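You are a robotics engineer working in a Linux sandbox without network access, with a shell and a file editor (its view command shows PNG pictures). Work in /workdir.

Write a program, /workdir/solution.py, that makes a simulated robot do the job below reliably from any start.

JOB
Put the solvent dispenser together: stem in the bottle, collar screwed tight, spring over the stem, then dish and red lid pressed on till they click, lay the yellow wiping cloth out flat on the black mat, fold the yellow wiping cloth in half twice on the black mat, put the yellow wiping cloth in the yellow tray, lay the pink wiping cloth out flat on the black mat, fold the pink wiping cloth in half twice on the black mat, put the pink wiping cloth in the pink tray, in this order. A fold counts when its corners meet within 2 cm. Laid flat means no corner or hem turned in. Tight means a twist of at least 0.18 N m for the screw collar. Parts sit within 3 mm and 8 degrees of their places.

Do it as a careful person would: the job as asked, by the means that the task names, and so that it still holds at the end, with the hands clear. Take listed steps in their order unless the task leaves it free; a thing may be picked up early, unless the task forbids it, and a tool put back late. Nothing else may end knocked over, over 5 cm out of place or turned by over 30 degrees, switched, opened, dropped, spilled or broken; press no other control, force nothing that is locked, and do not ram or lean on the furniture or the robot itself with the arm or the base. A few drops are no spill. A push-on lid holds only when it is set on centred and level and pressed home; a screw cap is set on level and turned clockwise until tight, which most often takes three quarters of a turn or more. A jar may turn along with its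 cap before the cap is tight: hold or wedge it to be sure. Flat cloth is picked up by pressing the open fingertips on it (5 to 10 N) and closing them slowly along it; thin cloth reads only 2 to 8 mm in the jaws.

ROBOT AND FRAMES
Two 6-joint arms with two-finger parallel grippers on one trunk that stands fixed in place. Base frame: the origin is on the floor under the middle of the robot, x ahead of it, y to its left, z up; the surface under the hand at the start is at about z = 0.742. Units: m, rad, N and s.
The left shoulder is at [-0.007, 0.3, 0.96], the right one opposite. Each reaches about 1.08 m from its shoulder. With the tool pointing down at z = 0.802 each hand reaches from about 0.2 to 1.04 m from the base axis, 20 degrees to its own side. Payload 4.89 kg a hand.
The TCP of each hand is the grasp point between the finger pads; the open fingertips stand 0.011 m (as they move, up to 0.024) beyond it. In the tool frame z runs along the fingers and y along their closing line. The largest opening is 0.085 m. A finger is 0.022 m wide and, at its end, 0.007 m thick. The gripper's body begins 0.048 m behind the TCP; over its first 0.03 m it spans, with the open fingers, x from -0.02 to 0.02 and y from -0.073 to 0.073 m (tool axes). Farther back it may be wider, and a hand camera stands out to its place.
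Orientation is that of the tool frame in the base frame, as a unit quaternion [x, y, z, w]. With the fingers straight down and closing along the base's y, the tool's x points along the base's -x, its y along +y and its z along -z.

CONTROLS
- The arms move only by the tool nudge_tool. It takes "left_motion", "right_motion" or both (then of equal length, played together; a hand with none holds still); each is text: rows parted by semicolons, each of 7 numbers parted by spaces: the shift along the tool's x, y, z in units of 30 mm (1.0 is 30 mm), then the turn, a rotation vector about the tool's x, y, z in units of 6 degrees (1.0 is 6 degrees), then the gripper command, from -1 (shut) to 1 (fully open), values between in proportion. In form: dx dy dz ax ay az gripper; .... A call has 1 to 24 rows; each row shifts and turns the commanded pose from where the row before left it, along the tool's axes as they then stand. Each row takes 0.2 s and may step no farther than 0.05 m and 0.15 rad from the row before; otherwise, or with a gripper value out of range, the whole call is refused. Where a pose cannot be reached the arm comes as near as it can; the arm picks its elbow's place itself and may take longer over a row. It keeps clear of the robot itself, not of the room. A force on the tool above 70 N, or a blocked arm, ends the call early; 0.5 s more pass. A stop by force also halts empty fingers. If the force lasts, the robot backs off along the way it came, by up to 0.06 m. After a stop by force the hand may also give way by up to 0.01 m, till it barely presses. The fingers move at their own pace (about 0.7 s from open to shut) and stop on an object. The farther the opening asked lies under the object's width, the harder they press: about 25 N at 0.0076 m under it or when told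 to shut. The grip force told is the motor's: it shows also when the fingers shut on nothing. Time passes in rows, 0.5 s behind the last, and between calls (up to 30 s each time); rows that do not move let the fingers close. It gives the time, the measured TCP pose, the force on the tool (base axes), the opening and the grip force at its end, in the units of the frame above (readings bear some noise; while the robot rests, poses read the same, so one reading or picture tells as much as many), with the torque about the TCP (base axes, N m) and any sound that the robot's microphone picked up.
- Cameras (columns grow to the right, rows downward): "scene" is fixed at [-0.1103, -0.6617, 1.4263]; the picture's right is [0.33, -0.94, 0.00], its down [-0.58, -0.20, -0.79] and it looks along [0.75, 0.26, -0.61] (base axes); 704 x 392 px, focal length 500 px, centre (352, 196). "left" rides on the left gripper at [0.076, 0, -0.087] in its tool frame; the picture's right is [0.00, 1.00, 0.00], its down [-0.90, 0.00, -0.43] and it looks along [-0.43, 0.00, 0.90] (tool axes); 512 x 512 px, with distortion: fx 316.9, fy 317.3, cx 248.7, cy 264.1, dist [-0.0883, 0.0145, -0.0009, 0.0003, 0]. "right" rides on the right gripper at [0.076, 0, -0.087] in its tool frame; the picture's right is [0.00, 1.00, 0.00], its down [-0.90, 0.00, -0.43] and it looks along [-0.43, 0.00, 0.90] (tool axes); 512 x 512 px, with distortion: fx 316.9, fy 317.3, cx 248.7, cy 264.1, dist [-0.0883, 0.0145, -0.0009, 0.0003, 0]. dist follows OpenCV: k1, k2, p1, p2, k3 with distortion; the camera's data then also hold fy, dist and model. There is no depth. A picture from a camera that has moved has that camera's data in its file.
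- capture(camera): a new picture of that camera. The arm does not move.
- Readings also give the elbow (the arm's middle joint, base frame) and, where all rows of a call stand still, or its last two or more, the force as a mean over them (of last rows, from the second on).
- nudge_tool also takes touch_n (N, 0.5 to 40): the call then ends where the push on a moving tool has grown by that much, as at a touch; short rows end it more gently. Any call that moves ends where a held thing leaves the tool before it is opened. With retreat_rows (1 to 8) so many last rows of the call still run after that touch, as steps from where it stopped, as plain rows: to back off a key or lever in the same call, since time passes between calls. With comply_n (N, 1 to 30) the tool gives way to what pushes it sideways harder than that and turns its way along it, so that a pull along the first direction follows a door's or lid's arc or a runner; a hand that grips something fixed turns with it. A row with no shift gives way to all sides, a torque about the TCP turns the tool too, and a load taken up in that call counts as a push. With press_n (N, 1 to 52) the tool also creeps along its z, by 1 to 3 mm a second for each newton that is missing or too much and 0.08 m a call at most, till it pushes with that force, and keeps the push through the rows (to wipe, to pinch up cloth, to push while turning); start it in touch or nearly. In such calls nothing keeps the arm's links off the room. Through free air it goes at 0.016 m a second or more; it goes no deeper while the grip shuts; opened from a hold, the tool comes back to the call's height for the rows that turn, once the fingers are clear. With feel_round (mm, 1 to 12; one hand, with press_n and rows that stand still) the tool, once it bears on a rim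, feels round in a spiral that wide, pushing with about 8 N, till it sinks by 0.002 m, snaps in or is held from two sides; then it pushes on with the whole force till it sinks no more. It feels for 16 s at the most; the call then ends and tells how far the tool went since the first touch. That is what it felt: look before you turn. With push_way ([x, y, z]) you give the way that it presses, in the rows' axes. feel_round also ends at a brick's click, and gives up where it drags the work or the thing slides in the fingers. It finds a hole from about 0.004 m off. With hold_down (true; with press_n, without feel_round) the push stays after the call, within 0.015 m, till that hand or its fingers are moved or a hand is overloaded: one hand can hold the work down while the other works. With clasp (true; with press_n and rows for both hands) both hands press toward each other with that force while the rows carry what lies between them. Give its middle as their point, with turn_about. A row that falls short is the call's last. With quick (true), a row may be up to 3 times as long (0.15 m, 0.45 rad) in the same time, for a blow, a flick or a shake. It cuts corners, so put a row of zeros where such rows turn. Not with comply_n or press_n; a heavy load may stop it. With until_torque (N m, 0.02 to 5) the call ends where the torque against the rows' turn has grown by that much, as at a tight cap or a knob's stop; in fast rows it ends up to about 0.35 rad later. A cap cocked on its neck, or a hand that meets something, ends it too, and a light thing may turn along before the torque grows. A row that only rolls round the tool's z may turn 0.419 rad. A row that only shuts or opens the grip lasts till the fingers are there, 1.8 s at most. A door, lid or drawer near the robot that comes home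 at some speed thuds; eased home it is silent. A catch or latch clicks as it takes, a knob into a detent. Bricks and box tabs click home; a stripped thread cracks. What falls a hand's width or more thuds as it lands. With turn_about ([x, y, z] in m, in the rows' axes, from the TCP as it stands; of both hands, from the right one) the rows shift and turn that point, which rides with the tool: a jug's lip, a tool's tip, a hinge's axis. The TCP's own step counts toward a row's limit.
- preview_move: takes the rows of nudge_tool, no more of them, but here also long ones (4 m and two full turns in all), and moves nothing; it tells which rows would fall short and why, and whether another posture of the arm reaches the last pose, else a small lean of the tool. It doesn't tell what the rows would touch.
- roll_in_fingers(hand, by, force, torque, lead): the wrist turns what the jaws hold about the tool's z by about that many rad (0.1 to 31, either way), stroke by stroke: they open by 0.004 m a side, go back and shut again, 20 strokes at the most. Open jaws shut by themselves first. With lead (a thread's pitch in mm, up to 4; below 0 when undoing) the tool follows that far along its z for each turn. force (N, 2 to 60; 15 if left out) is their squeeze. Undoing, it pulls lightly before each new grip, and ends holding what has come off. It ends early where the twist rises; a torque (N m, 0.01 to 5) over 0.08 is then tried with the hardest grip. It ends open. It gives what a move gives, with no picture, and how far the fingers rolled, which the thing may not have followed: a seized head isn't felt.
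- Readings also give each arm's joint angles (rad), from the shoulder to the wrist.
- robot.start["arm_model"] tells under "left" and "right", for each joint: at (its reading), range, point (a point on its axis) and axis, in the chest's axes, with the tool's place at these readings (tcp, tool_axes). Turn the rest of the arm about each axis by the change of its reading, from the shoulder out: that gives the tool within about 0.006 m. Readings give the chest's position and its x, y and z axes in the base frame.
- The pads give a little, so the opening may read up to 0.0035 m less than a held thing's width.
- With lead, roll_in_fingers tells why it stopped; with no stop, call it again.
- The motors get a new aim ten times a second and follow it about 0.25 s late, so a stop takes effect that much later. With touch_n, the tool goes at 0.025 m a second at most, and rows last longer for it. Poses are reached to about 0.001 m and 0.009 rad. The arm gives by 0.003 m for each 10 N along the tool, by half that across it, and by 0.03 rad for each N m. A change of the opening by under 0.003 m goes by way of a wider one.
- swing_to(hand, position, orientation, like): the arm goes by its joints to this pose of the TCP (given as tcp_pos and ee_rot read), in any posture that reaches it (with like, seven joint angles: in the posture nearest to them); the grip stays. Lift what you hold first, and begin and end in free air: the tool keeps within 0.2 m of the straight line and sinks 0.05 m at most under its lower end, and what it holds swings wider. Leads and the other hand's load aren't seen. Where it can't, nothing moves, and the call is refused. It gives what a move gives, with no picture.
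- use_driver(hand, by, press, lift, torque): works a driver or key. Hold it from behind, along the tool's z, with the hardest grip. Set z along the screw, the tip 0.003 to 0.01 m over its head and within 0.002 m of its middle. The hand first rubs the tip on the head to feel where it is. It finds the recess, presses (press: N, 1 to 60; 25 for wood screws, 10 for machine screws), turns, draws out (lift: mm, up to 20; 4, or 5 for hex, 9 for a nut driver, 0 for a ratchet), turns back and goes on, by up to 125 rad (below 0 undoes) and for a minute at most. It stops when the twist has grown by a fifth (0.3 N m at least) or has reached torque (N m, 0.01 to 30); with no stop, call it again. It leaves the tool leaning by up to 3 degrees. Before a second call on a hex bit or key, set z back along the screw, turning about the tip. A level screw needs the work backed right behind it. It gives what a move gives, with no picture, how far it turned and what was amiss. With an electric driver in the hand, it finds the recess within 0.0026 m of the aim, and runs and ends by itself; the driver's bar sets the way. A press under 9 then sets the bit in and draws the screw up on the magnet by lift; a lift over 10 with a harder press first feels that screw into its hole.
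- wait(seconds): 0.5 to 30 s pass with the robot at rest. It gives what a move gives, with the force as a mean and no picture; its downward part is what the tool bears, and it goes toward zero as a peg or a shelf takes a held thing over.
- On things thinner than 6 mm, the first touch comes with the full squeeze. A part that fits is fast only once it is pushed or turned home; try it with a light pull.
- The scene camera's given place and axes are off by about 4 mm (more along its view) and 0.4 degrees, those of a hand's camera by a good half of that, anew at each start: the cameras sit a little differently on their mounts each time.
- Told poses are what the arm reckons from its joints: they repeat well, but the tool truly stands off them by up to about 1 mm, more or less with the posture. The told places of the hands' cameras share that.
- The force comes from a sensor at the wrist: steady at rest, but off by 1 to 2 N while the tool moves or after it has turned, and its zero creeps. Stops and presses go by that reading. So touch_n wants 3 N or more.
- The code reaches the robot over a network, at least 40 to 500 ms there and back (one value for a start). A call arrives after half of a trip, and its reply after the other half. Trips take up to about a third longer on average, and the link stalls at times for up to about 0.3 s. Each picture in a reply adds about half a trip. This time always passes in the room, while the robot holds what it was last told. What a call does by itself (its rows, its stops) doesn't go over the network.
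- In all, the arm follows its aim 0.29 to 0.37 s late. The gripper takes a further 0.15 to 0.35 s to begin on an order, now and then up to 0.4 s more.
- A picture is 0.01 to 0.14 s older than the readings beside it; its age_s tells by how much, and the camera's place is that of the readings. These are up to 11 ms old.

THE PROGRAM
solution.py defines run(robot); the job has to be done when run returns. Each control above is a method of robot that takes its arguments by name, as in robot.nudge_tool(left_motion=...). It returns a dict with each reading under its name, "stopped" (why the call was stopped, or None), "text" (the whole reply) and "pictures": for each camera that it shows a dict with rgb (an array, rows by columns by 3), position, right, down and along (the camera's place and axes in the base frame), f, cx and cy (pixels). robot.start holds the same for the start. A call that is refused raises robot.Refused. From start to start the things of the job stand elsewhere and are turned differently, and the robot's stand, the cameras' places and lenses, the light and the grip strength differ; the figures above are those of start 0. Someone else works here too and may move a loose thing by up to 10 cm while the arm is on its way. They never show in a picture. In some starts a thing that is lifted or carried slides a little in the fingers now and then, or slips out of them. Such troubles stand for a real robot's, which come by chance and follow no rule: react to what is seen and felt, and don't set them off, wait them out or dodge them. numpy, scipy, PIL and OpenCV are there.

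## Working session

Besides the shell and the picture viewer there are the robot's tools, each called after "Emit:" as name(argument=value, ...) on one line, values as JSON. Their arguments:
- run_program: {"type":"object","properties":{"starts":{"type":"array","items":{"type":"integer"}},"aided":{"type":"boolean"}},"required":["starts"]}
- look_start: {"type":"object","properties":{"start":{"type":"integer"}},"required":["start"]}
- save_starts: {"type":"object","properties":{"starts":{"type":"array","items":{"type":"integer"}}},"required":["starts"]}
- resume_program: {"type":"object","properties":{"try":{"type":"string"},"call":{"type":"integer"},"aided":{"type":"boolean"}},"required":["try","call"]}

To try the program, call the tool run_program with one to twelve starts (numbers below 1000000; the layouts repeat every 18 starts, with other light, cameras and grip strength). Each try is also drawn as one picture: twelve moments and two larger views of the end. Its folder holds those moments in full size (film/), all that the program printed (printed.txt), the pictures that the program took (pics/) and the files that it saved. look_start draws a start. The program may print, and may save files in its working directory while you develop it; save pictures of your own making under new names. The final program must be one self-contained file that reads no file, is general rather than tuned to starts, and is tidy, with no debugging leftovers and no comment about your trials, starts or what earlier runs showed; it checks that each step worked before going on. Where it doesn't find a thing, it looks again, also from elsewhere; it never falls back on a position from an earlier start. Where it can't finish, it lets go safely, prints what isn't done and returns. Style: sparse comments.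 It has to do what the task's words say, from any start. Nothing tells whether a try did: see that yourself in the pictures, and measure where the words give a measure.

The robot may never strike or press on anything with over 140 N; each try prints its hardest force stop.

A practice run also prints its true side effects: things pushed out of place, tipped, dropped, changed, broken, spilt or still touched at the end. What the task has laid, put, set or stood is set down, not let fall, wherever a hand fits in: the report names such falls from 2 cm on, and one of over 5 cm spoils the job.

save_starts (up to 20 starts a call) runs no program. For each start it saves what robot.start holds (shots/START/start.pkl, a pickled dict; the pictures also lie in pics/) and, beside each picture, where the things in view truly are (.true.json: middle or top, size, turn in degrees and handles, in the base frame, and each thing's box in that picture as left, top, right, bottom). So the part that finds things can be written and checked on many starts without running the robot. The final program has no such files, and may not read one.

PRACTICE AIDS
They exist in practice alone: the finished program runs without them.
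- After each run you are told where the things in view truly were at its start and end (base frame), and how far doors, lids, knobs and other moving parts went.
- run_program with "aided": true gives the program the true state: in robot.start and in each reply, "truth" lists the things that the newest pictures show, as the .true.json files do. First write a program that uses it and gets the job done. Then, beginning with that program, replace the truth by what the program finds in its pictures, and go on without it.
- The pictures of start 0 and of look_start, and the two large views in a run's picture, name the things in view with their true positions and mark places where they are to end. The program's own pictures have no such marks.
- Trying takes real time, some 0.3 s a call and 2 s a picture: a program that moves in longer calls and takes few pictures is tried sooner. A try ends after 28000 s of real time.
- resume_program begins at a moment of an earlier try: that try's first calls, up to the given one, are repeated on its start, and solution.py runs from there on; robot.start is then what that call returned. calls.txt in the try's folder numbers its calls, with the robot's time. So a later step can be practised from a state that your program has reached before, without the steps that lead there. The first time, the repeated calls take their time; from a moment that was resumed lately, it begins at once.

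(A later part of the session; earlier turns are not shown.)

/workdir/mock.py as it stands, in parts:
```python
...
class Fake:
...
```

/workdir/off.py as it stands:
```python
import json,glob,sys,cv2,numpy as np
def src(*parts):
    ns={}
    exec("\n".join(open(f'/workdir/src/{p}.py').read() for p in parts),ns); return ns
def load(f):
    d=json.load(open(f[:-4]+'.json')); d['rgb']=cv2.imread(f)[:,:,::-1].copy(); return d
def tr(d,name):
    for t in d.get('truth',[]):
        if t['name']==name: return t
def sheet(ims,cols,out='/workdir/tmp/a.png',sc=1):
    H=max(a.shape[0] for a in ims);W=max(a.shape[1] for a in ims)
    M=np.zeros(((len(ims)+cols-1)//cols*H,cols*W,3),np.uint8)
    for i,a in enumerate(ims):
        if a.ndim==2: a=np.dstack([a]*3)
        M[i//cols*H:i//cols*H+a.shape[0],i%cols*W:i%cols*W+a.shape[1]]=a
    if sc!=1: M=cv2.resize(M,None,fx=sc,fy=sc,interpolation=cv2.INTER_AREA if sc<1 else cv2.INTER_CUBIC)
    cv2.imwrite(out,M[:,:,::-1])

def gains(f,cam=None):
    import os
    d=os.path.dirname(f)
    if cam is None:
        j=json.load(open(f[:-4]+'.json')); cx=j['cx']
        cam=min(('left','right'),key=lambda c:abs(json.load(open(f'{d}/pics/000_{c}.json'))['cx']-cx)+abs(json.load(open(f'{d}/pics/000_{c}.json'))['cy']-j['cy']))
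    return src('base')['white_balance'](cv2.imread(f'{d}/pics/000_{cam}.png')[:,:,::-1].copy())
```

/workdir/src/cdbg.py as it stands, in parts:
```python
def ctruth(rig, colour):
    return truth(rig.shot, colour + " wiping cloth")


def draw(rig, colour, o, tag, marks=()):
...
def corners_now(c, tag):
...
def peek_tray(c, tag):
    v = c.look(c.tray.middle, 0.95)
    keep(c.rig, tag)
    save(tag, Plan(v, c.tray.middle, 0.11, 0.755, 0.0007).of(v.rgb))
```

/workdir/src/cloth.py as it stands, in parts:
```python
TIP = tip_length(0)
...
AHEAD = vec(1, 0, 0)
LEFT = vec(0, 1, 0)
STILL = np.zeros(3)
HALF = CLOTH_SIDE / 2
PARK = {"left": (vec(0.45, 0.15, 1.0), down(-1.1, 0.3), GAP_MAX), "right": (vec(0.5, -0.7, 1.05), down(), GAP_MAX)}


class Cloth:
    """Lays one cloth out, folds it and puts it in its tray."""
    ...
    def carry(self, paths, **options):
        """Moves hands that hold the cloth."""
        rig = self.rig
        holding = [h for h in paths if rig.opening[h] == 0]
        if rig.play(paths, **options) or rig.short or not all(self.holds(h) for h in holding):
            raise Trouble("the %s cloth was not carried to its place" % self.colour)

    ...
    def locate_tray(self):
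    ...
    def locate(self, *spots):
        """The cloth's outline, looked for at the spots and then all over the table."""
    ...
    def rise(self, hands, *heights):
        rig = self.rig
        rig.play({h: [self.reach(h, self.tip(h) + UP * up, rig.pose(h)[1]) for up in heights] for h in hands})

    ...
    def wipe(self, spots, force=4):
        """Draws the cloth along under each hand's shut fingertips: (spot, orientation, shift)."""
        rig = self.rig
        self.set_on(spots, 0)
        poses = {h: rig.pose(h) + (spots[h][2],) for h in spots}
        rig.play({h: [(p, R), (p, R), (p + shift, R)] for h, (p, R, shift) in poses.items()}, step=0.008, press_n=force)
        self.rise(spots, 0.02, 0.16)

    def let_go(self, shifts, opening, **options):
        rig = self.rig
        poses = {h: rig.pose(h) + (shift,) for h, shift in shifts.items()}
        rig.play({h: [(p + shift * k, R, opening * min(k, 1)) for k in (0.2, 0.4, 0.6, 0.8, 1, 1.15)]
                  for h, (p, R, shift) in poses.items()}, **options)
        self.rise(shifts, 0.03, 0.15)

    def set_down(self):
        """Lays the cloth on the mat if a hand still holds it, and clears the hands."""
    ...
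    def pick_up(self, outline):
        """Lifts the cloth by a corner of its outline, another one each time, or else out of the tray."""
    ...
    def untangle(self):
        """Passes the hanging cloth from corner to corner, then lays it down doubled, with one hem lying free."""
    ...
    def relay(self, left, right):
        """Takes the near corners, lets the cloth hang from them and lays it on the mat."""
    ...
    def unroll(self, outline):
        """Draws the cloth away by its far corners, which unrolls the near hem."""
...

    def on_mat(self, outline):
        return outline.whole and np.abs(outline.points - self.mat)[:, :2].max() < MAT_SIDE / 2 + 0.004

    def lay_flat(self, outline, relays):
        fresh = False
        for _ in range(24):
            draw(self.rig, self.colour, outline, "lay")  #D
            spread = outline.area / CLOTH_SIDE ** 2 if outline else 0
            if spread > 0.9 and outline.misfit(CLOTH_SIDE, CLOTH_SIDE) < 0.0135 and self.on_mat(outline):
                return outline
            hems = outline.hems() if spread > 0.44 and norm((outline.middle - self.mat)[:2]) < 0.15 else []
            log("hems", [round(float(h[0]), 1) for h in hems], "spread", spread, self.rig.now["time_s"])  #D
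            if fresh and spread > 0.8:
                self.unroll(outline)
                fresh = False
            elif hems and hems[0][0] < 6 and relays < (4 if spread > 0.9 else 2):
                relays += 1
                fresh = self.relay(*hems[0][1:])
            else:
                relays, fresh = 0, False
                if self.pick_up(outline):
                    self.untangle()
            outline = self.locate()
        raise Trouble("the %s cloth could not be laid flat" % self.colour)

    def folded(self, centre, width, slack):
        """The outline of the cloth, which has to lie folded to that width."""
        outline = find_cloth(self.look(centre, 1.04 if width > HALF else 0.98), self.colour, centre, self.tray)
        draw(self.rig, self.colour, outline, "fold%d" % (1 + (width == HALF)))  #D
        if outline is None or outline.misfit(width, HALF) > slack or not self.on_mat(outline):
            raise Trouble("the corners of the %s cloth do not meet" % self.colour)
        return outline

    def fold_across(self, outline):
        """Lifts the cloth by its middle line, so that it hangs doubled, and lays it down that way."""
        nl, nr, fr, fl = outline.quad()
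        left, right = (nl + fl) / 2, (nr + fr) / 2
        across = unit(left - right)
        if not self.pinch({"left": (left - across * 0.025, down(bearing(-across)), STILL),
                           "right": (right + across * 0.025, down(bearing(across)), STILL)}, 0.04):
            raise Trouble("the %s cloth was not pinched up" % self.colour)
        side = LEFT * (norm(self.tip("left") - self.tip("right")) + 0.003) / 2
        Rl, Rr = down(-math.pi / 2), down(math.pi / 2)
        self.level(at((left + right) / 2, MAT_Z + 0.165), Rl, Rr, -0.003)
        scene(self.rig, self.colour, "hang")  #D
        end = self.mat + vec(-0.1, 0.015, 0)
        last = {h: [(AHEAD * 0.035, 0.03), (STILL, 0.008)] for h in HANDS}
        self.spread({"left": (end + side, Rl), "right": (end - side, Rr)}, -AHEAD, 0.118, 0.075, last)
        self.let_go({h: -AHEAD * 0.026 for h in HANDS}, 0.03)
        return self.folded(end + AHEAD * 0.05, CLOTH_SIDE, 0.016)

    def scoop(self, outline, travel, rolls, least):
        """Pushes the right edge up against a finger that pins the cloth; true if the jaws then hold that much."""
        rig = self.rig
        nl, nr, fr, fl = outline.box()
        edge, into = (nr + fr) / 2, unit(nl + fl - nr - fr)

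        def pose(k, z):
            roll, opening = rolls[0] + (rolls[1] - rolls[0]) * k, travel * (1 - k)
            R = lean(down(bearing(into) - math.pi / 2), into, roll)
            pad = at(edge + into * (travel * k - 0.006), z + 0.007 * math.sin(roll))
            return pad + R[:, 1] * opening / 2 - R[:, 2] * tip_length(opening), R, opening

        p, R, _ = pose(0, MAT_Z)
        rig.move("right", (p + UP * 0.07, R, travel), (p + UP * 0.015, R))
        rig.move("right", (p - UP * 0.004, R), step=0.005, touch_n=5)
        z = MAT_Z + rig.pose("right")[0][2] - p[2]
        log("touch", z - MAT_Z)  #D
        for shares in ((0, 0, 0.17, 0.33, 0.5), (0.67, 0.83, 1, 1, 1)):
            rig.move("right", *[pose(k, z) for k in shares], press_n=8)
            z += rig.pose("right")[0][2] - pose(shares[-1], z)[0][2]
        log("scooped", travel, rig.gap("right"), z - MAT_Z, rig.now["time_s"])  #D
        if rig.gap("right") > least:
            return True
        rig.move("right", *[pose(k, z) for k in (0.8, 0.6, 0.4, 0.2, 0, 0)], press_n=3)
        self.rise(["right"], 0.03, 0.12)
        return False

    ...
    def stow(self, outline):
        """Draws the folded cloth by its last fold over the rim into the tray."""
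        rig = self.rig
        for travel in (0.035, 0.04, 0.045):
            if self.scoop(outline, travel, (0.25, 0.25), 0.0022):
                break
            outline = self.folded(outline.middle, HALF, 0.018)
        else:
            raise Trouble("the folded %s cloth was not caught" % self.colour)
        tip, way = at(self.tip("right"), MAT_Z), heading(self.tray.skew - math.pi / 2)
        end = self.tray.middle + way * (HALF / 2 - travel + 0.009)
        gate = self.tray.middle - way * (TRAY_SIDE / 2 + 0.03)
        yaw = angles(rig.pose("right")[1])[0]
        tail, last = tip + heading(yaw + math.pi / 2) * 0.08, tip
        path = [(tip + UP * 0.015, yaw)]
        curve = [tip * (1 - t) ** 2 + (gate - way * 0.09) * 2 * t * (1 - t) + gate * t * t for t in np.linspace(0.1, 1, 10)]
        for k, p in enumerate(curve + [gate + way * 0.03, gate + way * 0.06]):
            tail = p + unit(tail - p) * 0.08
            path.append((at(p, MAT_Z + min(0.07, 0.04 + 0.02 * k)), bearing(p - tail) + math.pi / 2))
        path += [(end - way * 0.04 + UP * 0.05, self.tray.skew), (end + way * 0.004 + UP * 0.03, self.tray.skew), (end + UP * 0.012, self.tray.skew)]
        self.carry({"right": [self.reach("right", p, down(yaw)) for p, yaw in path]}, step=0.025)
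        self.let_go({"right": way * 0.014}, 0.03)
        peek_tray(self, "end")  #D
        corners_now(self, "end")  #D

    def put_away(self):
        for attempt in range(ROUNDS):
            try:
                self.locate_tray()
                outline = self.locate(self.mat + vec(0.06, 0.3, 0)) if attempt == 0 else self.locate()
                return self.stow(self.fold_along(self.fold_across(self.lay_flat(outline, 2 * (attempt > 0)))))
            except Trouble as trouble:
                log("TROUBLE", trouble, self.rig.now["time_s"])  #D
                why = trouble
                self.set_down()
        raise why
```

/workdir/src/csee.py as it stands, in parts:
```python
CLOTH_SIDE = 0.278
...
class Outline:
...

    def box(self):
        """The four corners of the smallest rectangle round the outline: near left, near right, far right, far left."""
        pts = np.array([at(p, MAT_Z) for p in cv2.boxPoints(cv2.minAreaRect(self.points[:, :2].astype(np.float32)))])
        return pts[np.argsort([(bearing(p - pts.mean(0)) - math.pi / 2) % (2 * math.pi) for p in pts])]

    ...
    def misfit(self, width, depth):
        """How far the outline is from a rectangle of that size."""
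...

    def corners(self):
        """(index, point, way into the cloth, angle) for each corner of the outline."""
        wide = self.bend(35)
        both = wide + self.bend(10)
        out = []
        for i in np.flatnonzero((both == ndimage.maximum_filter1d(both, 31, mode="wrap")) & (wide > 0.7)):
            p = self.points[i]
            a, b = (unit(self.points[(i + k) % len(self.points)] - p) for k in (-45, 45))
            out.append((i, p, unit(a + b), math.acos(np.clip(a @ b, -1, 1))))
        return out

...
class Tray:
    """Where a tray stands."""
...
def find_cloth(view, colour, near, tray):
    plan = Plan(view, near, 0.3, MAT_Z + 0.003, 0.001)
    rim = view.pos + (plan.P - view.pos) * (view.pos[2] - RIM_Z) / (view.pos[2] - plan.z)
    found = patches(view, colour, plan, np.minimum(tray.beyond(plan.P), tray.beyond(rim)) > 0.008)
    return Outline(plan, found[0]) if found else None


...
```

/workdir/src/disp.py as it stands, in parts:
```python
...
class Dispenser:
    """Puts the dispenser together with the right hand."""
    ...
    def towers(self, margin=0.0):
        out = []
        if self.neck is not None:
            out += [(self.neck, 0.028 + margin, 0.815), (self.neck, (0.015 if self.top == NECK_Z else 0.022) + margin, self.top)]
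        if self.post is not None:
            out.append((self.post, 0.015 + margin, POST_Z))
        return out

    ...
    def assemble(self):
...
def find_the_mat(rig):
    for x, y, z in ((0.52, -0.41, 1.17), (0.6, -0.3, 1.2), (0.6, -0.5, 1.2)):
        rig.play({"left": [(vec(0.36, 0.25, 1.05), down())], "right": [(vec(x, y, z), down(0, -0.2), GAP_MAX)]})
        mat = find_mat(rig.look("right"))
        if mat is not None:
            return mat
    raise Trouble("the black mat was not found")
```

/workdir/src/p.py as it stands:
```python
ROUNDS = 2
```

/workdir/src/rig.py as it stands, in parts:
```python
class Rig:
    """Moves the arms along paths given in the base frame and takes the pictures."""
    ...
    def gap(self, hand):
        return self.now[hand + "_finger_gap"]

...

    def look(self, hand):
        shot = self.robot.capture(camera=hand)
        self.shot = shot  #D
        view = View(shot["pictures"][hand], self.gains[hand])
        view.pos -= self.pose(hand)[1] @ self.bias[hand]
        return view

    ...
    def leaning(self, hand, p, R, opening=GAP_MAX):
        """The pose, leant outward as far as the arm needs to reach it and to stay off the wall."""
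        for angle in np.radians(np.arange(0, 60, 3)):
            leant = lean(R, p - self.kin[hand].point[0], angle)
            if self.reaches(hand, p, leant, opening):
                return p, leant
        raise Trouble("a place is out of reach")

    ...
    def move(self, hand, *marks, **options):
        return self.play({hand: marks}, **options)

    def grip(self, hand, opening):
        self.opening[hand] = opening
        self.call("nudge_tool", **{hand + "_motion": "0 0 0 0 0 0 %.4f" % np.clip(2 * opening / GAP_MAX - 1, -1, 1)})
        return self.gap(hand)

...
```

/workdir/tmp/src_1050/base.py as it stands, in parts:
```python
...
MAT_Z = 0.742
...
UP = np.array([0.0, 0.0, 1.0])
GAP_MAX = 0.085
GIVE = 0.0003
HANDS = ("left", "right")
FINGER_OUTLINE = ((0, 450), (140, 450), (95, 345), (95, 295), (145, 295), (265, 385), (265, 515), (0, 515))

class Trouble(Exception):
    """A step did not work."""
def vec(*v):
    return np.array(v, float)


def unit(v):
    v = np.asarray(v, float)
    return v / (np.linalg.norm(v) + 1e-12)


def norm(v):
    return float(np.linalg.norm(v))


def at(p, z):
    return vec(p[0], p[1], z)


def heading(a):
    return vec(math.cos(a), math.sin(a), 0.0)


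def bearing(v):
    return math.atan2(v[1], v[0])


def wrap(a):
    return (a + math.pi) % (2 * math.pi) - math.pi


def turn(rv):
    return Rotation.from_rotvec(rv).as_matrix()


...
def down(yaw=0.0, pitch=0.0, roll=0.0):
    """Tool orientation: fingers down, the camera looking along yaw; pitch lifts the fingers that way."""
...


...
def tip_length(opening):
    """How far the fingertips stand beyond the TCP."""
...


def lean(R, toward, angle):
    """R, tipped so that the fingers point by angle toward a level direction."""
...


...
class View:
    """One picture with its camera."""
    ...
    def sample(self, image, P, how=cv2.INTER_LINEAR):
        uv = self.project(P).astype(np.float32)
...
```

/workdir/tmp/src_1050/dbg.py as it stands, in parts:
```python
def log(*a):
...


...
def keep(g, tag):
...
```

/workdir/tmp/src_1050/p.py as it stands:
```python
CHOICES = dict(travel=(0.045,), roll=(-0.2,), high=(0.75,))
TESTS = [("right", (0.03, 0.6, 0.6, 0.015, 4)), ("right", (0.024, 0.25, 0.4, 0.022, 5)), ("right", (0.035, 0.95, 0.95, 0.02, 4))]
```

View /workdir/tmp/b.png

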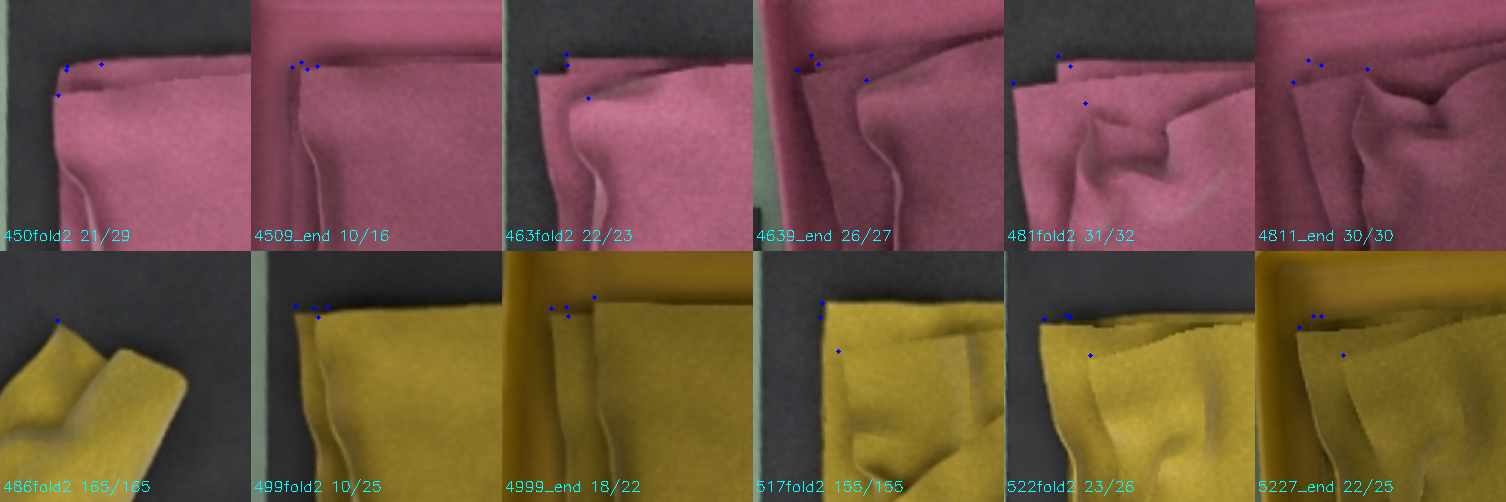

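```bash
cd /workdir; cat > z14.py <<'E'
from off import *
ns=src('base','see','csee','rig','dbg'); ns['log']=lambda *a:None
globals().update({k:ns[k] for k in ('View','Plan','find_cloth','Tray','unit','norm','vec','at')})
class NoTray:
    def beyond(self,P): return np.maximum(0,P[...,1]-self.y)*100
for r in sorted(glob.glob('runs/031*')):
    fs=sorted(glob.glob(r+'/s*_fold1.png')+glob.glob(r+'/s*_mid.png'),key=lambda f:int(f.split('/s')[-1].split('_')[0]))
    col=open(r+'/log.txt').read().split('mat')[0].split()[-1]
    if not fs: continue
    g=gains(fs[0],'right'); o=None
    for f in fs:
        d=load(f); v=View(d,g); t=tr(d,col+' wiping cloth')
        if 'fold1' in f:
            T=NoTray(); T.y=t['centre'][1]-0.19
            o=find_cloth(v,col,np.array(t['centre']),T); continue
        nl,nr,fr,fl=o.box(); out=[]
        side=1 if ns['angles'](np.array(d['tool']))[2]*0+1 else 0
        C=np.array(t['own_corners'])
        for c,into in ((fr,unit(fl-fr)),(fl,unit(fr-fl))):
            back=unit(nr-fr)
            P=np.array([c+into*a+back*b for a in np.linspace(0.015,0.05,8) for b in np.linspace(0.0,0.03,7)])[None]
            out.append(round(float(v.sample(getattr(v.shades,col),P).mean()),2))
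        print(f[9:],out,np.sort(np.round((C[:,2]-.742)*1000))[1:3])
E
python3 z14.py; cat > z15.py <<'E'
import re,glob,numpy as np,ast
for r in sorted(glob.glob('runs/03[01]*/log.txt')):
    L=open(r).read().split('\n')
    for i,l in enumerate(L):
        if 'T fold1' in l and L[i+1].startswith('misfit'):
            C=np.array(ast.literal_eval(re.search(r'\[\[.*\]\]',l).group(0)))
            C=C[np.argsort(C[:,1])]
            print(r[14:17],np.round((C[0]-C[1])[:2]*1000),np.round((C[2]-C[3])[:2]*1000),L[i+1][7:])
E
python3 z15.py
```

```text
start535/s16_mid.png [0.0, 0.97] [ 2. 92.]
start535/s20_mid.png [1.0, 0.0] [ 4. 87.]
start535/s24_mid.png [0.0, 0.96] [ 2. 94.]
start535/s28_mid.png [1.0, 0.63] [ 2. 10.]
start535/s32_mid.png [0.0, 0.97] [ 1. 97.]
start535/s36_mid.png [0.41, 0.0] [13. 95.]
start535/s40_mid.png [0.0, 0.77] [ 1. 93.]
start535/s44_mid.png [1.0, 0.0] [ 1. 85.]
start535/s48_mid.png [0.0, 0.91] [ 1. 93.]
start535/s52_mid.png [1.0, 0.0] [ 1. 87.]
start535/s56_mid.png [0.0, 0.92] [ 1. 93.]
start535/s60_mid.png [1.0, 0.0] [ 1. 90.]
start553/s16_mid.png [0.0, 1.0] [  5. 101.]
start553/s20_mid.png [1.0, 0.85] [13. 15.]
start553/s24_mid.png [0.54, 1.0] [ 1. 12.]
start553/s28_mid.png [1.0, 0.0] [ 7. 79.]
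start553/s32_mid.png [0.0, 1.0] [  2. 100.]
start553/s36_mid.png [1.0, 0.0] [12. 72.]
start553/s40_mid.png [0.0, 1.0] [ 2. 99.]
start553/s44_mid.png [1.0, 0.0] [13. 78.]
start553/s48_mid.png [0.0, 1.0] [  2. 100.]
start558/s28_mid.png [0.0, 1.0] [ 8. 90.]
start558/s32_mid.png [1.0, 0.58] [ 1. 11.]
start558/s36_mid.png [0.0, 0.88] [ 1. 91.]
start576/s24_mid.png [0.0, 0.97] [ 14. 104.]
start576/s28_mid.png [0.95, 0.0] [  2. 104.]
start589/s30_mid.png [0.0, 0.89] [ 2. 85.]
start594/s30_mid.png [0.0, 0.95] [ 2. 97.]
start612/s31_mid.png [0.0, 1.0] [14. 82.]
start612/s35_mid.png [0.86, 0.0] [ 1. 98.]
start612/s39_mid.png [0.0, 0.99] [ 3. 78.]
start612/s43_mid.png [0.98, 0.0] [  1. 113.]
start648/s16_mid.png [0.8, 1.0] [ 5. 10.]
start648/s20_mid.png [1.0, 0.0] [ 7. 92.]
start648/s24_mid.png [0.0, 0.91] [ 2. 93.]
start648/s28_mid.png [0.99, 0.0] [ 5. 94.]
start648/s32_mid.png [0.0, 1.0] [ 6. 91.]
start648/s36_mid.png [0.92, 0.0] [  3. 107.]
start648/s40_mid.png [0.0, 1.0] [ 4. 86.]
start648/s44_mid.png [0.95, 0.0] [ 2. 99.]
start648/s48_mid.png [0.0, 1.0] [ 4. 86.]
start648/s52_mid.png [0.97, 0.0] [ 3. 89.]
427 [ 5. -2.] [ 4. -1.] short [-1.0, 5.0, 4.0, 1.0] long [5.0, 5.0] dent 0 area 1.0199 True
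427 [ 6. -7.] [ 4. -1.] short [6.0, 25.0, 4.0, 1.0] long [-1.0, 5.0] dent 15 area 0.9716 True
450 [-12. -14.] [  0. -15.] short [-0.0, 5.0, 3.0, 2.0] long [13.0, 5.0] dent 0 area 1.0381 True
463 [ 27. -18.] [ 5. -1.] short [2.0, 7.0, -4.0, -0.0] long [8.0, 4.0] dent 1 area 1.0239 True
468 [-2. -8.] [ 7. -6.] short [7.0, 11.0, 1.0, 4.0] long [7.0, 2.0] dent 0 area 0.9915 True
468 [-2. -7.] [ 7. -6.] short [25.0, 20.0, 15.0, 3.0] long [-5.0, 4.0] dent 3 area 0.931 True
481 [-6. -7.] [ 2. -7.] short [3.0, 16.0, -4.0, 4.0] long [7.0, 4.0] dent 1 area 1.0026 True
481 [-9. -6.] [-3. -5.] short [-1.0, 3.0, 4.0, 1.0] long [6.0, 4.0] dent 2 area 1.0079 True
481 [12.  0.] [-3. -5.] short [0.0, 17.0, 5.0, -1.0] long [5.0, 4.0] dent 14 area 0.9768 True
486 [-3. -7.] [-1. -2.] short [0.0, 5.0, -2.0, 2.0] long [7.0, 3.0] dent 0 area 1.0207 True
486 [  3. -10.] [ 4. -7.] short [1.0, 3.0, 6.0, 18.0] long [5.0, 2.0] dent 0 area 1.0009 True
499 [-15. -16.] [-1. -8.] short [2.0, 21.0, -8.0, 2.0] long [12.0, 4.0] dent 2 area 1.0204 True
499 [ 4. -1.] [ 4. -6.] short [-4.0, 2.0, -1.0, 1.0] long [10.0, 6.0] dent 2 area 1.0375 True
517 [ 5. -3.] [ 2. -6.] short [2.0, 4.0, 1.0, 22.0] long [4.0, 2.0] dent 1 area 0.993 True
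517 [ 2. -3.] [ 4. -3.] short [1.0, 3.0, 3.0, 1.0] long [3.0, 3.0] dent 0 area 1.0111 True
522 [ 9. -7.] [ 1. -6.] short [10.0, 6.0, -2.0, 2.0] long [6.0, 4.0] dent 6 area 0.9902 True
522 [ 8. -8.] [ 1. -6.] short [13.0, 15.0, 1.0, 3.0] long [4.0, 4.0] dent 2 area 0.9696 True
522 [10. -6.] [ 1. -6.] short [13.0, 28.0, 13.0, 3.0] long [-9.0, 3.0] dent 19 area 0.9178 True
522 [ 2. -1.] [ 0. -1.] short [-2.0, 5.0, 1.0, 5.0] long [5.0, 3.0] dent 1 area 1.0005 True
540 [-3. -9.] [-3. -5.] short [-1.0, 8.0, -4.0, 2.0] long [8.0, 4.0] dent 2 area 1.0146 True
540 [-8. -7.] [-2. -4.] short [-5.0, 9.0, 5.0, 2.0] long [7.0, 3.0] dent 1 area 1.0049 True
540 [-19.  -3.] [-2. -4.] short [7.0, 21.0, 9.0, 3.0] long [-3.0, 4.0] dent 13 area 0.9508 True
540 [-12. -12.] [ -2. -11.] short [1.0, 17.0, -4.0, 4.0] long [10.0, 3.0] dent 2 area 1.013 True
535 [-1. -6.] [-4. -1.] short [-3.0, 5.0, 1.0, 2.0] long [7.0, 4.0] dent 2 area 1.0139 True
553 [ 25. -14.] [ 1. -3.] short [-4.0, -3.0, -7.0, 1.0] long [10.0, 7.0] dent 2 area 1.0499 True
558 [-3. -3.] [-5. -6.] short [-4.0, 3.0, -5.0, -1.0] long [9.0, 5.0] dent 1 area 1.0455 True
576 [  7. -10.] [ 7. -4.] short [-4.0, -2.0, -1.0, -0.0] long [7.0, 7.0] dent 2 area 1.0361 True
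589 [-8. -7.] [-1. -5.] short [-3.0, 11.0, -5.0, 4.0] long [9.0, 4.0] dent 1 area 1.0197 True
594 [-10.  -9.] [-1. -4.] short [-2.0, 4.0, 0.0, 2.0] long [10.0, 3.0] dent 1 area 1.0164 True
607 [-6. -9.] [ 4. -7.] short [-0.0, 16.0, -9.0, 4.0] long [12.0, 4.0] dent 5 area 1.0249 True
612 [ 3. -1.] [ 6. -1.] short [-3.0, 2.0, -3.0, -1.0] long [10.0, 8.0] dent 1 area 1.0473 True
648 [-7. -9.] [ 0. -6.] short [-2.0, 8.0, -6.0, 0.0] long [11.0, 6.0] dent 1 area 1.0421 True
```

```bash
cd /workdir; cp src/cloth.py tmp/cloth_v3.py; python3 - <<'E'
import re
s=open('src/cloth.py').read()

# dog-ear repair
s=s.replace('''    def on_mat(self, outline):''','''    def rub_out(self, outline, corner):
        """Presses on a corner whose tip is caught underneath, and rolls the cloth off it."""
        into = unit(outline.middle - corner)
        spot = corner + into * (outline.outset(corner) + 0.012)
        log("rub", outline.outset(corner), self.rig.now["time_s"])  #D
        self.wipe({"right": (spot, down(wrap(2 * bearing(into)) / 2), into * 0.045)}, 7)

    def on_mat(self, outline):''')
old=s[s.index('    def lay_flat'):s.index('    def fold_across')]
new='''    def lay_flat(self, outline, relays):
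        last = None
        for _ in range(30):
            draw(self.rig, self.colour, outline, "lay")  #D
            self.rig.check_time()
            spread = outline.area / CLOTH_SIDE ** 2 if outline else 0
            if spread > 0.9 and outline.misfit(CLOTH_SIDE, CLOTH_SIDE) < 0.0135 and self.on_mat(outline):
                return outline
            hems = outline.hems() if spread > 0.44 and norm((outline.middle - self.mat)[:2]) < 0.15 else []
            log("hems", [round(float(h[0]), 1) for h in hems], "spread", spread, self.rig.now["time_s"])  #D
            caught = [c for c in outline.box()[2:] if outline.outset(c) > 0.01] if spread > 0.9 else []
            if last == "relay" and spread > 0.8:
                self.unroll(outline)
                last = "unroll"
            elif last == "unroll" and caught and relays < 4:
                self.rub_out(outline, max(caught, key=outline.outset))
                last = "rub"
            elif hems and hems[0][0] < 6 and relays < (4 if spread > 0.8 else 2):
                relays += 1
                last = "relay" if self.relay(*hems[0][1:]) else None
            else:
                relays, last = 0, None
                if self.pick_up(outline):
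                    self.untangle()
            outline = self.locate()
        raise Trouble("the %s cloth could not be laid flat" % self.colour)

    def folded(self, centre, width, slack):
        """The outline of the cloth, which has to lie folded to that width."""
        outline = find_cloth(self.look(centre, 1.04 if width > HALF else 0.98), self.colour, centre, self.tray)
        draw(self.rig, self.colour, outline, "fold%d" % (1 + (width == HALF)))  #D
        if outline is None or outline.fold_misfit(width, HALF) > slack or not self.on_mat(outline):
            raise Trouble("the corners of the %s cloth do not meet" % self.colour)
        return outline

'''
s=s.replace(old,new)
s=s.replace("return self.folded(end + AHEAD * 0.05, CLOTH_SIDE, 0.016)","return self.folded(end + AHEAD * 0.05, CLOTH_SIDE, 0.013)")

old=s[s.index('    def scoop'):s.index('        tip, way = at(self.tip("right"), MAT_Z), heading(self.tray.skew')]
new='''    def scoop(self, outline, travel, lift, force, least):
        """Pushes the right edge up against a finger that stands by lift over the mat; true if the jaws then hold that much."""
        rig = self.rig
        nl, nr, fr, fl = outline.box()
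        edge, into = (nr + fr) / 2, unit(nl + fl - nr - fr)

        def pose(k, z):
            opening = travel * (1 - k)
            roll = min(SCOOP_ROLL, lift / (opening + 0.007))
            R = lean(down(bearing(into) - math.pi / 2), into, roll)
            pad = at(edge + into * (travel * k - 0.006), z + 0.007 * math.sin(roll))
            return pad + R[:, 1] * opening / 2 - R[:, 2] * tip_length(opening), R, opening

        p, R, _ = pose(0, MAT_Z)
        rig.move("right", (p + UP * 0.07, R, travel), (p + UP * 0.015, R))
        rig.move("right", (p - UP * 0.004, R), step=0.005, touch_n=5)
        z = MAT_Z + rig.pose("right")[0][2] - p[2]
        for shares in ((0, 0, 0), (0.17, 0.33, 0.5), (0.67, 0.83, 1, 1, 1)):
            rig.move("right", *[pose(k, z) for k in shares], press_n=force)
            z += rig.pose("right")[0][2] - pose(shares[-1], z)[0][2]
        log("scooped", travel, rig.gap("right"), z - MAT_Z, rig.now["time_s"])  #D
        if rig.gap("right") > least:
            return True
        rig.move("right", *[pose(k, z) for k in (0.8, 0.6, 0.4, 0.2, 0, 0)], press_n=3)
        self.rise(["right"], 0.03, 0.12)
        return False

    def turn_over(self, outline, travel):
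        """Takes the scooped edge over to the left one; if the lower layer stays behind, lays it back instead."""
        rig = self.rig
        nl, nr, fr, fl = outline.box()
        middle, way = (nl + nr + fr + fl) / 4, unit(nl + fl - nr - fr)
        radius = norm(nl - nr) / 2 - travel + 0.006

        def arc(*steps):
            for k in np.array(steps) / 18:
                R = lean(down(bearing(way) - math.pi / 2), way, SCOOP_ROLL - 0.55 * k)
                tip = middle - way * (radius + 0.001 * k) * math.cos(k * math.pi) + UP * (0.8 * radius * math.sin(k * math.pi) + 0.004 + 0.011 * k)
                yield tip - R[:, 2] * TIP, R

        self.carry({"right": list(arc(1, 2, 4, 6, 8))})
        view = rig.look("right")
        keep(rig, "mid")  #D
        corner = [[fr + way * a + unit(nr - fr) * b for a in np.linspace(0.015, 0.05, 8)] for b in np.linspace(0, 0.03, 7)]
        behind = view.sample(getattr(view.shades, self.colour), corner).mean() > 0.2
        log("behind", behind)  #D
        if behind:
            self.carry({"right": list(arc(6, 4, 2, 1))})
            R = rig.pose("right")[1]
            self.carry({"right": [((nr + fr) / 2 - way * 0.002 + UP * 0.006 - R[:, 2] * TIP, R)]}, step=0.015)
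            self.let_go({"right": -way * 0.016}, 0.03)
            return False
        self.carry({"right": list(arc(10, 12, 14, 16, 17, 18))})
        p, R = rig.pose("right")
        drift = (way + UP * 2 * abs(R[2, 1])) * 0.015
        rig.move("right", *[(p + drift * k, R, 0.03 * k) for k in (0.25, 0.5, 0.75, 1, 1)])
        rig.move("right", (p + drift + way * 0.045, R), (p + drift + way * 0.05 + UP * 0.08, R), step=0.012)
        self.rise(["right"], 0.06)
        return True

    def fold_along(self, outline):
        """Folds the right half onto the left one."""
        for travel in (0.045, 0.05, 0.047, 0.052):
            if self.scoop(outline, travel, 0.0025, 16, 0.001) and self.turn_over(outline, travel):
                self.locate_tray()
                outline = self.folded(outline.middle + LEFT * HALF / 2, HALF, 0.016)
                peek(self, outline.box()[3], "mat")  #D
                return outline
            outline = self.folded(outline.middle, CLOTH_SIDE, 0.014)
        raise Trouble("the edge of the %s cloth was not caught" % self.colour)

    def stow(self, outline):
        """Draws the folded cloth by its last fold over the rim into the tray."""
        rig = self.rig
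        for travel in (0.035, 0.04, 0.045):
            if self.scoop(outline, travel, 0.015, 8, 0.0022):
                break
            outline = self.folded(outline.middle, HALF, 0.018)
        else:
            raise Trouble("the folded %s cloth was not caught" % self.colour)
'''
s=s.replace(old,new)
s=s.replace('''        peek_tray(self, "end")  #D
        corners_now(self, "end")  #D
''','''        peek_tray(self, "end")  #D
        peek(self, self.tray.middle + turn(UP * self.tray.skew) @ vec(0.07, 0.07, 0), "tray")  #D
''')
s=s.replace("HALF = CLOTH_SIDE / 2\n","HALF = CLOTH_SIDE / 2\nSCOOP_ROLL = 0.25\n")
s=s.replace("for attempt in range(ROUNDS):","for attempt in range(8):")
s=s.replace('''                why = trouble
                self.set_down()
''','''                why = trouble
                self.set_down()
                self.rig.check_time()
''')
open('src/cloth.py','w').write(s)

s=open('src/csee.py').read()
s=s.replace('''    def box(self):''','''    def outset(self, p):
        """How far outside the outline a point lies."""
        return float(np.linalg.norm((self.points - p)[:, :2], axis=1).min())

    def box(self):''')
s=s.replace('''    def corners(self):''','''    def fold_misfit(self, width, depth):
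        """The same for a folded cloth, of which only the far corners have to be whole."""
        nl, nr, fr, fl = self.box()
        long = max(norm(nl - nr) - width, 1.2 * (norm(nl - fl) - depth))
        log("fold misfit", np.round(1000 * vec(norm(nl - nr) - width, norm(nl - fl) - depth, self.outset(fl), self.outset(fr))), "area", self.area / width / depth)  #D
        return max(long, self.outset(fl) - 0.002, (self.outset(fr) - 0.002) * (width > depth), (width * depth - self.area) / width * 0.7)

    def corners(self):''')
open('src/csee.py','w').write(s)

s=open('src/rig.py').read()
s=s.replace('''    def look(self, hand):''','''    def check_time(self):
        if self.now["time_s"] > TIME_LIMIT:
            raise Trouble("there were too many attempts")

    def look(self, hand):''')
open('src/rig.py','w').write(s)
s=open('src/base.py').read()
s=s.replace("GIVE = 0.0003\n","GIVE = 0.0003\nTIME_LIMIT = 2000\n")
open('src/base.py','w').write(s)

open('src/cdbg.py','a').write('''

def peek(c, corner, tag):
    rig = c.rig
    skew = c.tray.skew if tag == "tray" else 0.0
    for name, yaw, pitch, offset, z in (("top", skew, 0.0, vec(0.0, -0.02, 0), 0.83), ("obl", skew, 0.0, vec(0.13, 0.05, 0), 0.86)):
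        try:
            rig.move("right", rig.leaning("right", at(corner + offset, max(z, 0.93 * (tag == "mat" and name == "obl"))), down(yaw, pitch)) + (GAP_MAX,))
        except Trouble:
            continue
        rig.look("right")
        keep(rig, tag + name)
    t = ctruth(rig, c.colour)
    if t:
        C = np.array(t["own_corners"])
        C = C[np.argsort(C[:, 2])]
        D = C[:, None] - C
        log("  PACKET", tag, np.round(1000 * (C[1:] - C[0])).astype(int).tolist(), "spread %.0f/%.0f" % (1000 * np.linalg.norm(D[..., :2], axis=-1).max(), 1000 * np.linalg.norm(D, axis=-1).max()), "top", t["top_z"], "open", t["lies_open"], rig.now["time_s"])
    c.rise(["right"], 0.12)
''')

open('src/main.py','w').write('''

def clear_hands(rig):
    """Opens the hands and takes them up and away from the work."""
    for hand in HANDS:
        p, R = rig.pose(hand)
        rig.grip(hand, min(GAP_MAX, rig.gap(hand) + 0.03))
        rig.move(hand, rig.leaning(hand, at(p, max(p[2], 0.96)), R, rig.gap(hand)), PARK[hand])


def run(robot):
    rig = Rig(robot)
    todo = ["the dispenser", "the yellow cloth", "the pink cloth"]
    try:
        dispenser = Dispenser(rig, find_the_mat(rig))
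        log("mat", dispenser.mat)  #D
        dispenser.assemble()
        todo.pop(0)
        log("DISPENSER DONE", rig.now["time_s"])  #D
        for colour in ("yellow", "pink"):
            Cloth(rig, dispenser.mat, colour, dispenser.towers()).put_away()
            todo.pop(0)
            log("CLOTH DONE", colour, rig.now["time_s"])  #D
    except Trouble as why:
        print("Not done: %s, because %s." % (", ".join(todo), why))
        log("FAILED", why, rig.now["time_s"])  #D
    try:
        clear_hands(rig)
    except Trouble as why:
        print("The hands are not clear, because %s." % why)
''')
E
cat t8.py | head -70; cat story.py
```

```text
from mock import *
ns=src('base','see','csee','rig','dbg','cdbg','disp','cloth','p','x14'); globals().update(ns)
for k in ('keep','draw','scene','flip','peek_tray','corners_now','save'): ns[k]=lambda *a,**k:None
ns['log']=print
class O:
    whole=True
    def __init__(s,c,w,d,a=0):
        s.q=c+np.array([(-d/2,w/2,0),(-d/2,-w/2,0),(d/2,-w/2,0),(d/2,w/2,0)])@turn(UP*a).T; s.middle=c
    def box(s): return s.q
mat=vec(.55,-.485,.742); r=Fake(13,'/workdir/runs/016_start162/s27_lay3.png'); os.chdir('/workdir/tmp/m')
rig=Rig(r); c=Cloth(rig,mat,'yellow',[]); c.look(mat,1.0)
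for side in (1,-1): test_scoop(c,O(mat-vec(.05,0,0),.278,.139,.05),side,.003,.14,8)
for h in HANDS: print(h,[rig.reaches(h,*c.station(h,a)[:2]) for a in (.25,.21,.1,0,-.05)], rig.reaches(h,*PARK[h][:2]))
import sys,glob,re
# one line per run: the sequence of steps
for r in sorted(glob.glob('runs/%s*'%sys.argv[1])):
    out=[]; op=None
    for l in open(r+'/log.txt'):
        w=l.split()
        if l.startswith('  T'):
            m=re.search(r'\]\] ([\d.]+)',l); 
            out.append({'lay':'','heap':'PICK','fold1':'F1','fold2':'F2'}.get(w[1],w[1])+('(%s)'%m.group(1).lstrip('0') if w[1]=='lay' else ''))
        elif w[0]=='took': out.append(w[1][0]+('A' if w[2]=='0.014' else 'Q')+('' if float(w[3])>=.0008 else '-'))
        elif w[0]=='closed' and w[1]=='0.032': out.append('RELAY')
        elif w[0]=='pinched' and min(eval(l[8:]))<=.0012: out.append('miss')
        elif w[0]=='unroll': out.append('unroll')
        elif w[0]=='scooped': out.append('sc%.1f'%(1000*float(w[2])))
        elif w[0] in('TROUBLE','FAILED'): out.append('!!'+' '.join(w[1:])[-42:]+'!!')
        elif w[0]=='end': out.append('END '+re.search(r'spread (\S+)',l).group(1))
        elif w[0]=='DONE': out.append(l.strip())
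    print(r[9:],' '.join(out))
```

```bash
cd /workdir; python3 - <<'E'
s=open('src/cdbg.py').read()
a=s.index('    for name, yaw, pitch, offset, z in'); b=s.index('        except Trouble:\n            continue')
s=s[:a]+'''    for name, yaw in (("top", skew), ("side", skew - math.pi / 2)):
        try:
            rig.move("right", rig.leaning("right", at(corner + heading(yaw) * 0.04 - vec(0.01, 0.01, 0), 0.83), down(yaw)) + (GAP_MAX,))
'''+s[b:]
open('src/cdbg.py','w').write(s)
s=open('story.py').read()
s=s.replace("        elif w[0]=='DONE'","""        elif w[0]=='PACKET': out.append(w[1]+' '+re.search(r'spread (\\S+)',l).group(1))
        elif w[0]=='rub': out.append('RUB')
        elif w[0]=='behind' and w[1]=='True': out.append('BEHIND')
        elif w[0]=='LOST': out.append(l.strip())
        elif w[0] in('DISPENSER','CLOTH'): out.append('['+l.strip()+']\\n   ')
        elif w[0]=='DONE'""").replace("w=l.split()","w=l.split() or ['']")
open('story.py','w').write(s)
E
echo 'TIME_LIMIT = 950' > src/p.py
cat > t9.py <<'E'
from mock import *
ns=src('base','see','csee','rig','dbg','cdbg','disp','cloth','main','p'); globals().update(ns)
for k in ('keep','draw','scene','flip','peek_tray','corners_now','save'): ns[k]=lambda *a,**k:None
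ns['log']=print
class O:
    whole=True
    def __init__(s,c,w,d,a=0):
        s.q=c+np.array([(-d/2,w/2,0),(-d/2,-w/2,0),(d/2,-w/2,0),(d/2,w/2,0)])@turn(UP*a).T; s.middle=c
    def box(s): return s.q
    def outset(s,p): return .014
mat=vec(.65,-.485,.742); r=Fake(13,'/workdir/runs/016_start162/s27_lay3.png'); os.chdir('/workdir/tmp/m')
rig=Rig(r); rig.wall=mat[0]+.445; c=Cloth(rig,mat,'yellow',[]); c.look(mat,1.0)
o=O(mat-vec(.05,0,0),.278,.139,.05)
print(c.scoop(o,.045,.0025,16,.001), c.turn_over(o,.045))
o=O(mat,.278,.278,.05)
for k in o.box()[2:]: c.rub_out(o,k)
c.tray=Tray(O(mat+vec(.2,-.29,0),.19,.19,.1).q)
peek(c,c.tray.middle+vec(.07,.07,0),'tray'); peek(c,mat+vec(.02,.14,0),'mat')
clear_hands(rig); print(rig.pose('left')[0],rig.pose('right')[0])
E
python3 t9.py 2>&1 | tail -20
cat > z16.py <<'E'
from off import *
ns=src('base','see','csee','rig','dbg'); ns['log']=lambda *a:None
globals().update({k:ns[k] for k in ('View','Plan','find_cloth','Tray','unit','norm','vec','at')})
class NoTray:
    def beyond(self,P): return np.maximum(0,P[...,1]-self.y)*100
for r in sorted(glob.glob('runs/031*')):
    col=open(r+'/log.txt').read().split('mat')[0].split()[-1]
    fs=sorted(glob.glob(r+'/s*_lay.png'),key=lambda f:int(f.split('/s')[-1].split('_')[0]))
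    g=gains(fs[0],'right')
    for f in fs:
        d=load(f); t=tr(d,col+' wiping cloth')
        if not t or t['lies_open']<.9: continue
        T=NoTray(); T.y=t['centre'][1]-0.19
        o=find_cloth(View(d,g),col,np.array(t['centre']),T)
        print(f[9:],[round(1000*o.outset(c)) for c in o.box()],round(1000*o.misfit(.278,.278)))
E
python3 z16.py | tail -50
```

```text
scooped 0.045 0.003 -0.004095052109325481 10.6
behind False
True True
rub 0.014 19.9
rub 0.014 28.1
  PACKET tray [[-2, 263, 0], [253, 24, 1], [232, 290, 6]] spread 371/371 top 0.768 open 0.86 42.7
  PACKET mat [[-2, 263, 0], [253, 24, 1], [232, 290, 6]] spread 371/371 top 0.768 open 0.86 50.2
[0.45 0.15 1.  ] [ 0.5  -0.7   1.05]
start535/s09_lay.png [8, 12, 11, 4] 16
start535/s11_lay.png [6, 5, 13, 3] 11
start553/s09_lay.png [4, 18, 6, 7] 20
start553/s11_lay.png [3, 16, 4, 7] 10
start558/s23_lay.png [9, 5, 8, 3] 7
start571/s17_lay.png [10, 5, 6, 16] 22
start571/s19_lay.png [8, 24, 7, 13] 29
start571/s21_lay.png [5, 8, 6, 12] 17
start571/s23_lay.png [6, 15, 7, 12] 23
start571/s25_lay.png [4, 7, 6, 12] 16
start571/s29_lay.png [5, 7, 4, 15] 17
start576/s17_lay.png [15, 16, 5, 7] 18
start576/s19_lay.png [5, 9, 3, 8] 9
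start589/s25_lay.png [6, 4, 9, 4] 8
start594/s25_lay.png [5, 2, 9, 5] 7
start607/s21_lay.png [8, 10, 10, 5] 25
start607/s23_lay.png [6, 5, 9, 4] 5
start612/s09_lay.png [41, 6, 13, 6] 50
start612/s11_lay.png [30, 3, 8, 6] 29
start612/s13_lay.png [37, 7, 5, 6] 41
start612/s15_lay.png [19, 6, 7, 7] 20
start612/s17_lay.png [13, 17, 7, 7] 21
start612/s19_lay.png [5, 7, 6, 6] 5
start612/s22_lay.png [8, 10, 10, 6] 41
start612/s24_lay.png [3, 8, 8, 7] 19
start612/s26_lay.png [8, 7, 4, 7] 9
start625/s22_lay.png [12, 6, 24, 3] 25
start625/s24_lay.png [17, 5, 22, 3] 26
start625/s26_lay.png [6, 4, 23, 4] 21
start648/s09_lay.png [26, 10, 11, 6] 24
start648/s11_lay.png [11, 9, 12, 6] 9
```

```bash
cd /workdir; cat > z17.py <<'E'
from off import *
ims=[]
for r,n in (('535',12),('553',12),('648',12),('589',26),('594',26),('607',24),('571',22),('625',27)):
    f=glob.glob(f'runs/031_start{r}/v{n:02d}_lay.png')[0]
    a=cv2.imread(f)[110:-110,110:-110,::-1].copy(); cv2.putText(a,r,(2,14),0,.5,(0,255,255),1); ims.append(a)
sheet(ims,4)
E
python3 z17.py; for r in 535 553 648 589; do grep -A1 "T lay" runs/031_start$r/log.txt | tail -2;  grep "S hang" runs/031_start$r/log.txt; grep "T fold1" runs/031_start$r/log.txt | head -1; done
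```

```text
  T lay [[0.434, -0.603, 0.747], [0.708, -0.598, 0.743], [0.712, -0.331, 0.743], [0.435, -0.332, 0.743]] 0.98 0.751 
misfit short [7.0, 4.0, 12.0, 3.0] long [5.0, 1.0] dent 5 area 0.9861 True
  S hang [[0.57, -0.603, 0.783], [0.576, -0.594, 0.782], [0.583, -0.332, 0.781], [0.582, -0.334, 0.786]] 0.08 0.921
  T fold1 [[0.57, -0.61, 0.743], [0.571, -0.604, 0.745], [0.575, -0.333, 0.744], [0.571, -0.334, 0.743]] 0.51 0.756 
  T lay [[0.416, -0.366, 0.745], [0.691, -0.353, 0.743], [0.707, -0.629, 0.745], [0.434, -0.627, 0.743]] 0.99 0.755 
misfit short [9.0, 8.0, -0.0, 2.0] long [4.0, 7.0] dent 0 area 1.0042 True
  S hang [[0.558, -0.358, 0.782], [0.585, -0.362, 0.786], [0.575, -0.636, 0.783], [0.569, -0.621, 0.789]] 0.1 0.919
  T fold1 [[0.57, -0.331, 0.743], [0.571, -0.334, 0.748], [0.571, -0.61, 0.758], [0.546, -0.596, 0.753]] 0.51 0.758 
  T lay [[0.75, -0.281, 0.743], [0.477, -0.29, 0.743], [0.484, -0.56, 0.743], [0.753, -0.55, 0.743]] 0.98 0.753 
misfit short [5.0, 8.0, 8.0, 4.0] long [9.0, 4.0] dent 1 area 0.9991 True
  S hang [[0.615, -0.283, 0.785], [0.606, -0.289, 0.787], [0.615, -0.558, 0.79], [0.619, -0.548, 0.784]] 0.09 0.921
  T fold1 [[0.62, -0.283, 0.747], [0.62, -0.289, 0.743], [0.612, -0.563, 0.752], [0.619, -0.554, 0.752]] 0.51 0.758 
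  T lay [[0.708, -0.355, 0.743], [0.436, -0.357, 0.745], [0.436, -0.635, 0.746], [0.707, -0.629, 0.743]] 0.98 0.75 
misfit short [1.0, 7.0, 7.0, 7.0] long [4.0, 1.0] dent 1 area 0.9905 True
  S hang [[0.583, -0.354, 0.783], [0.567, -0.359, 0.784], [0.566, -0.636, 0.789], [0.563, -0.627, 0.785]] 0.09 0.919
  T fold1 [[0.567, -0.33, 0.744], [0.566, -0.335, 0.743], [0.559, -0.614, 0.744], [0.567, -0.607, 0.743]] 0.5 0.757 
```

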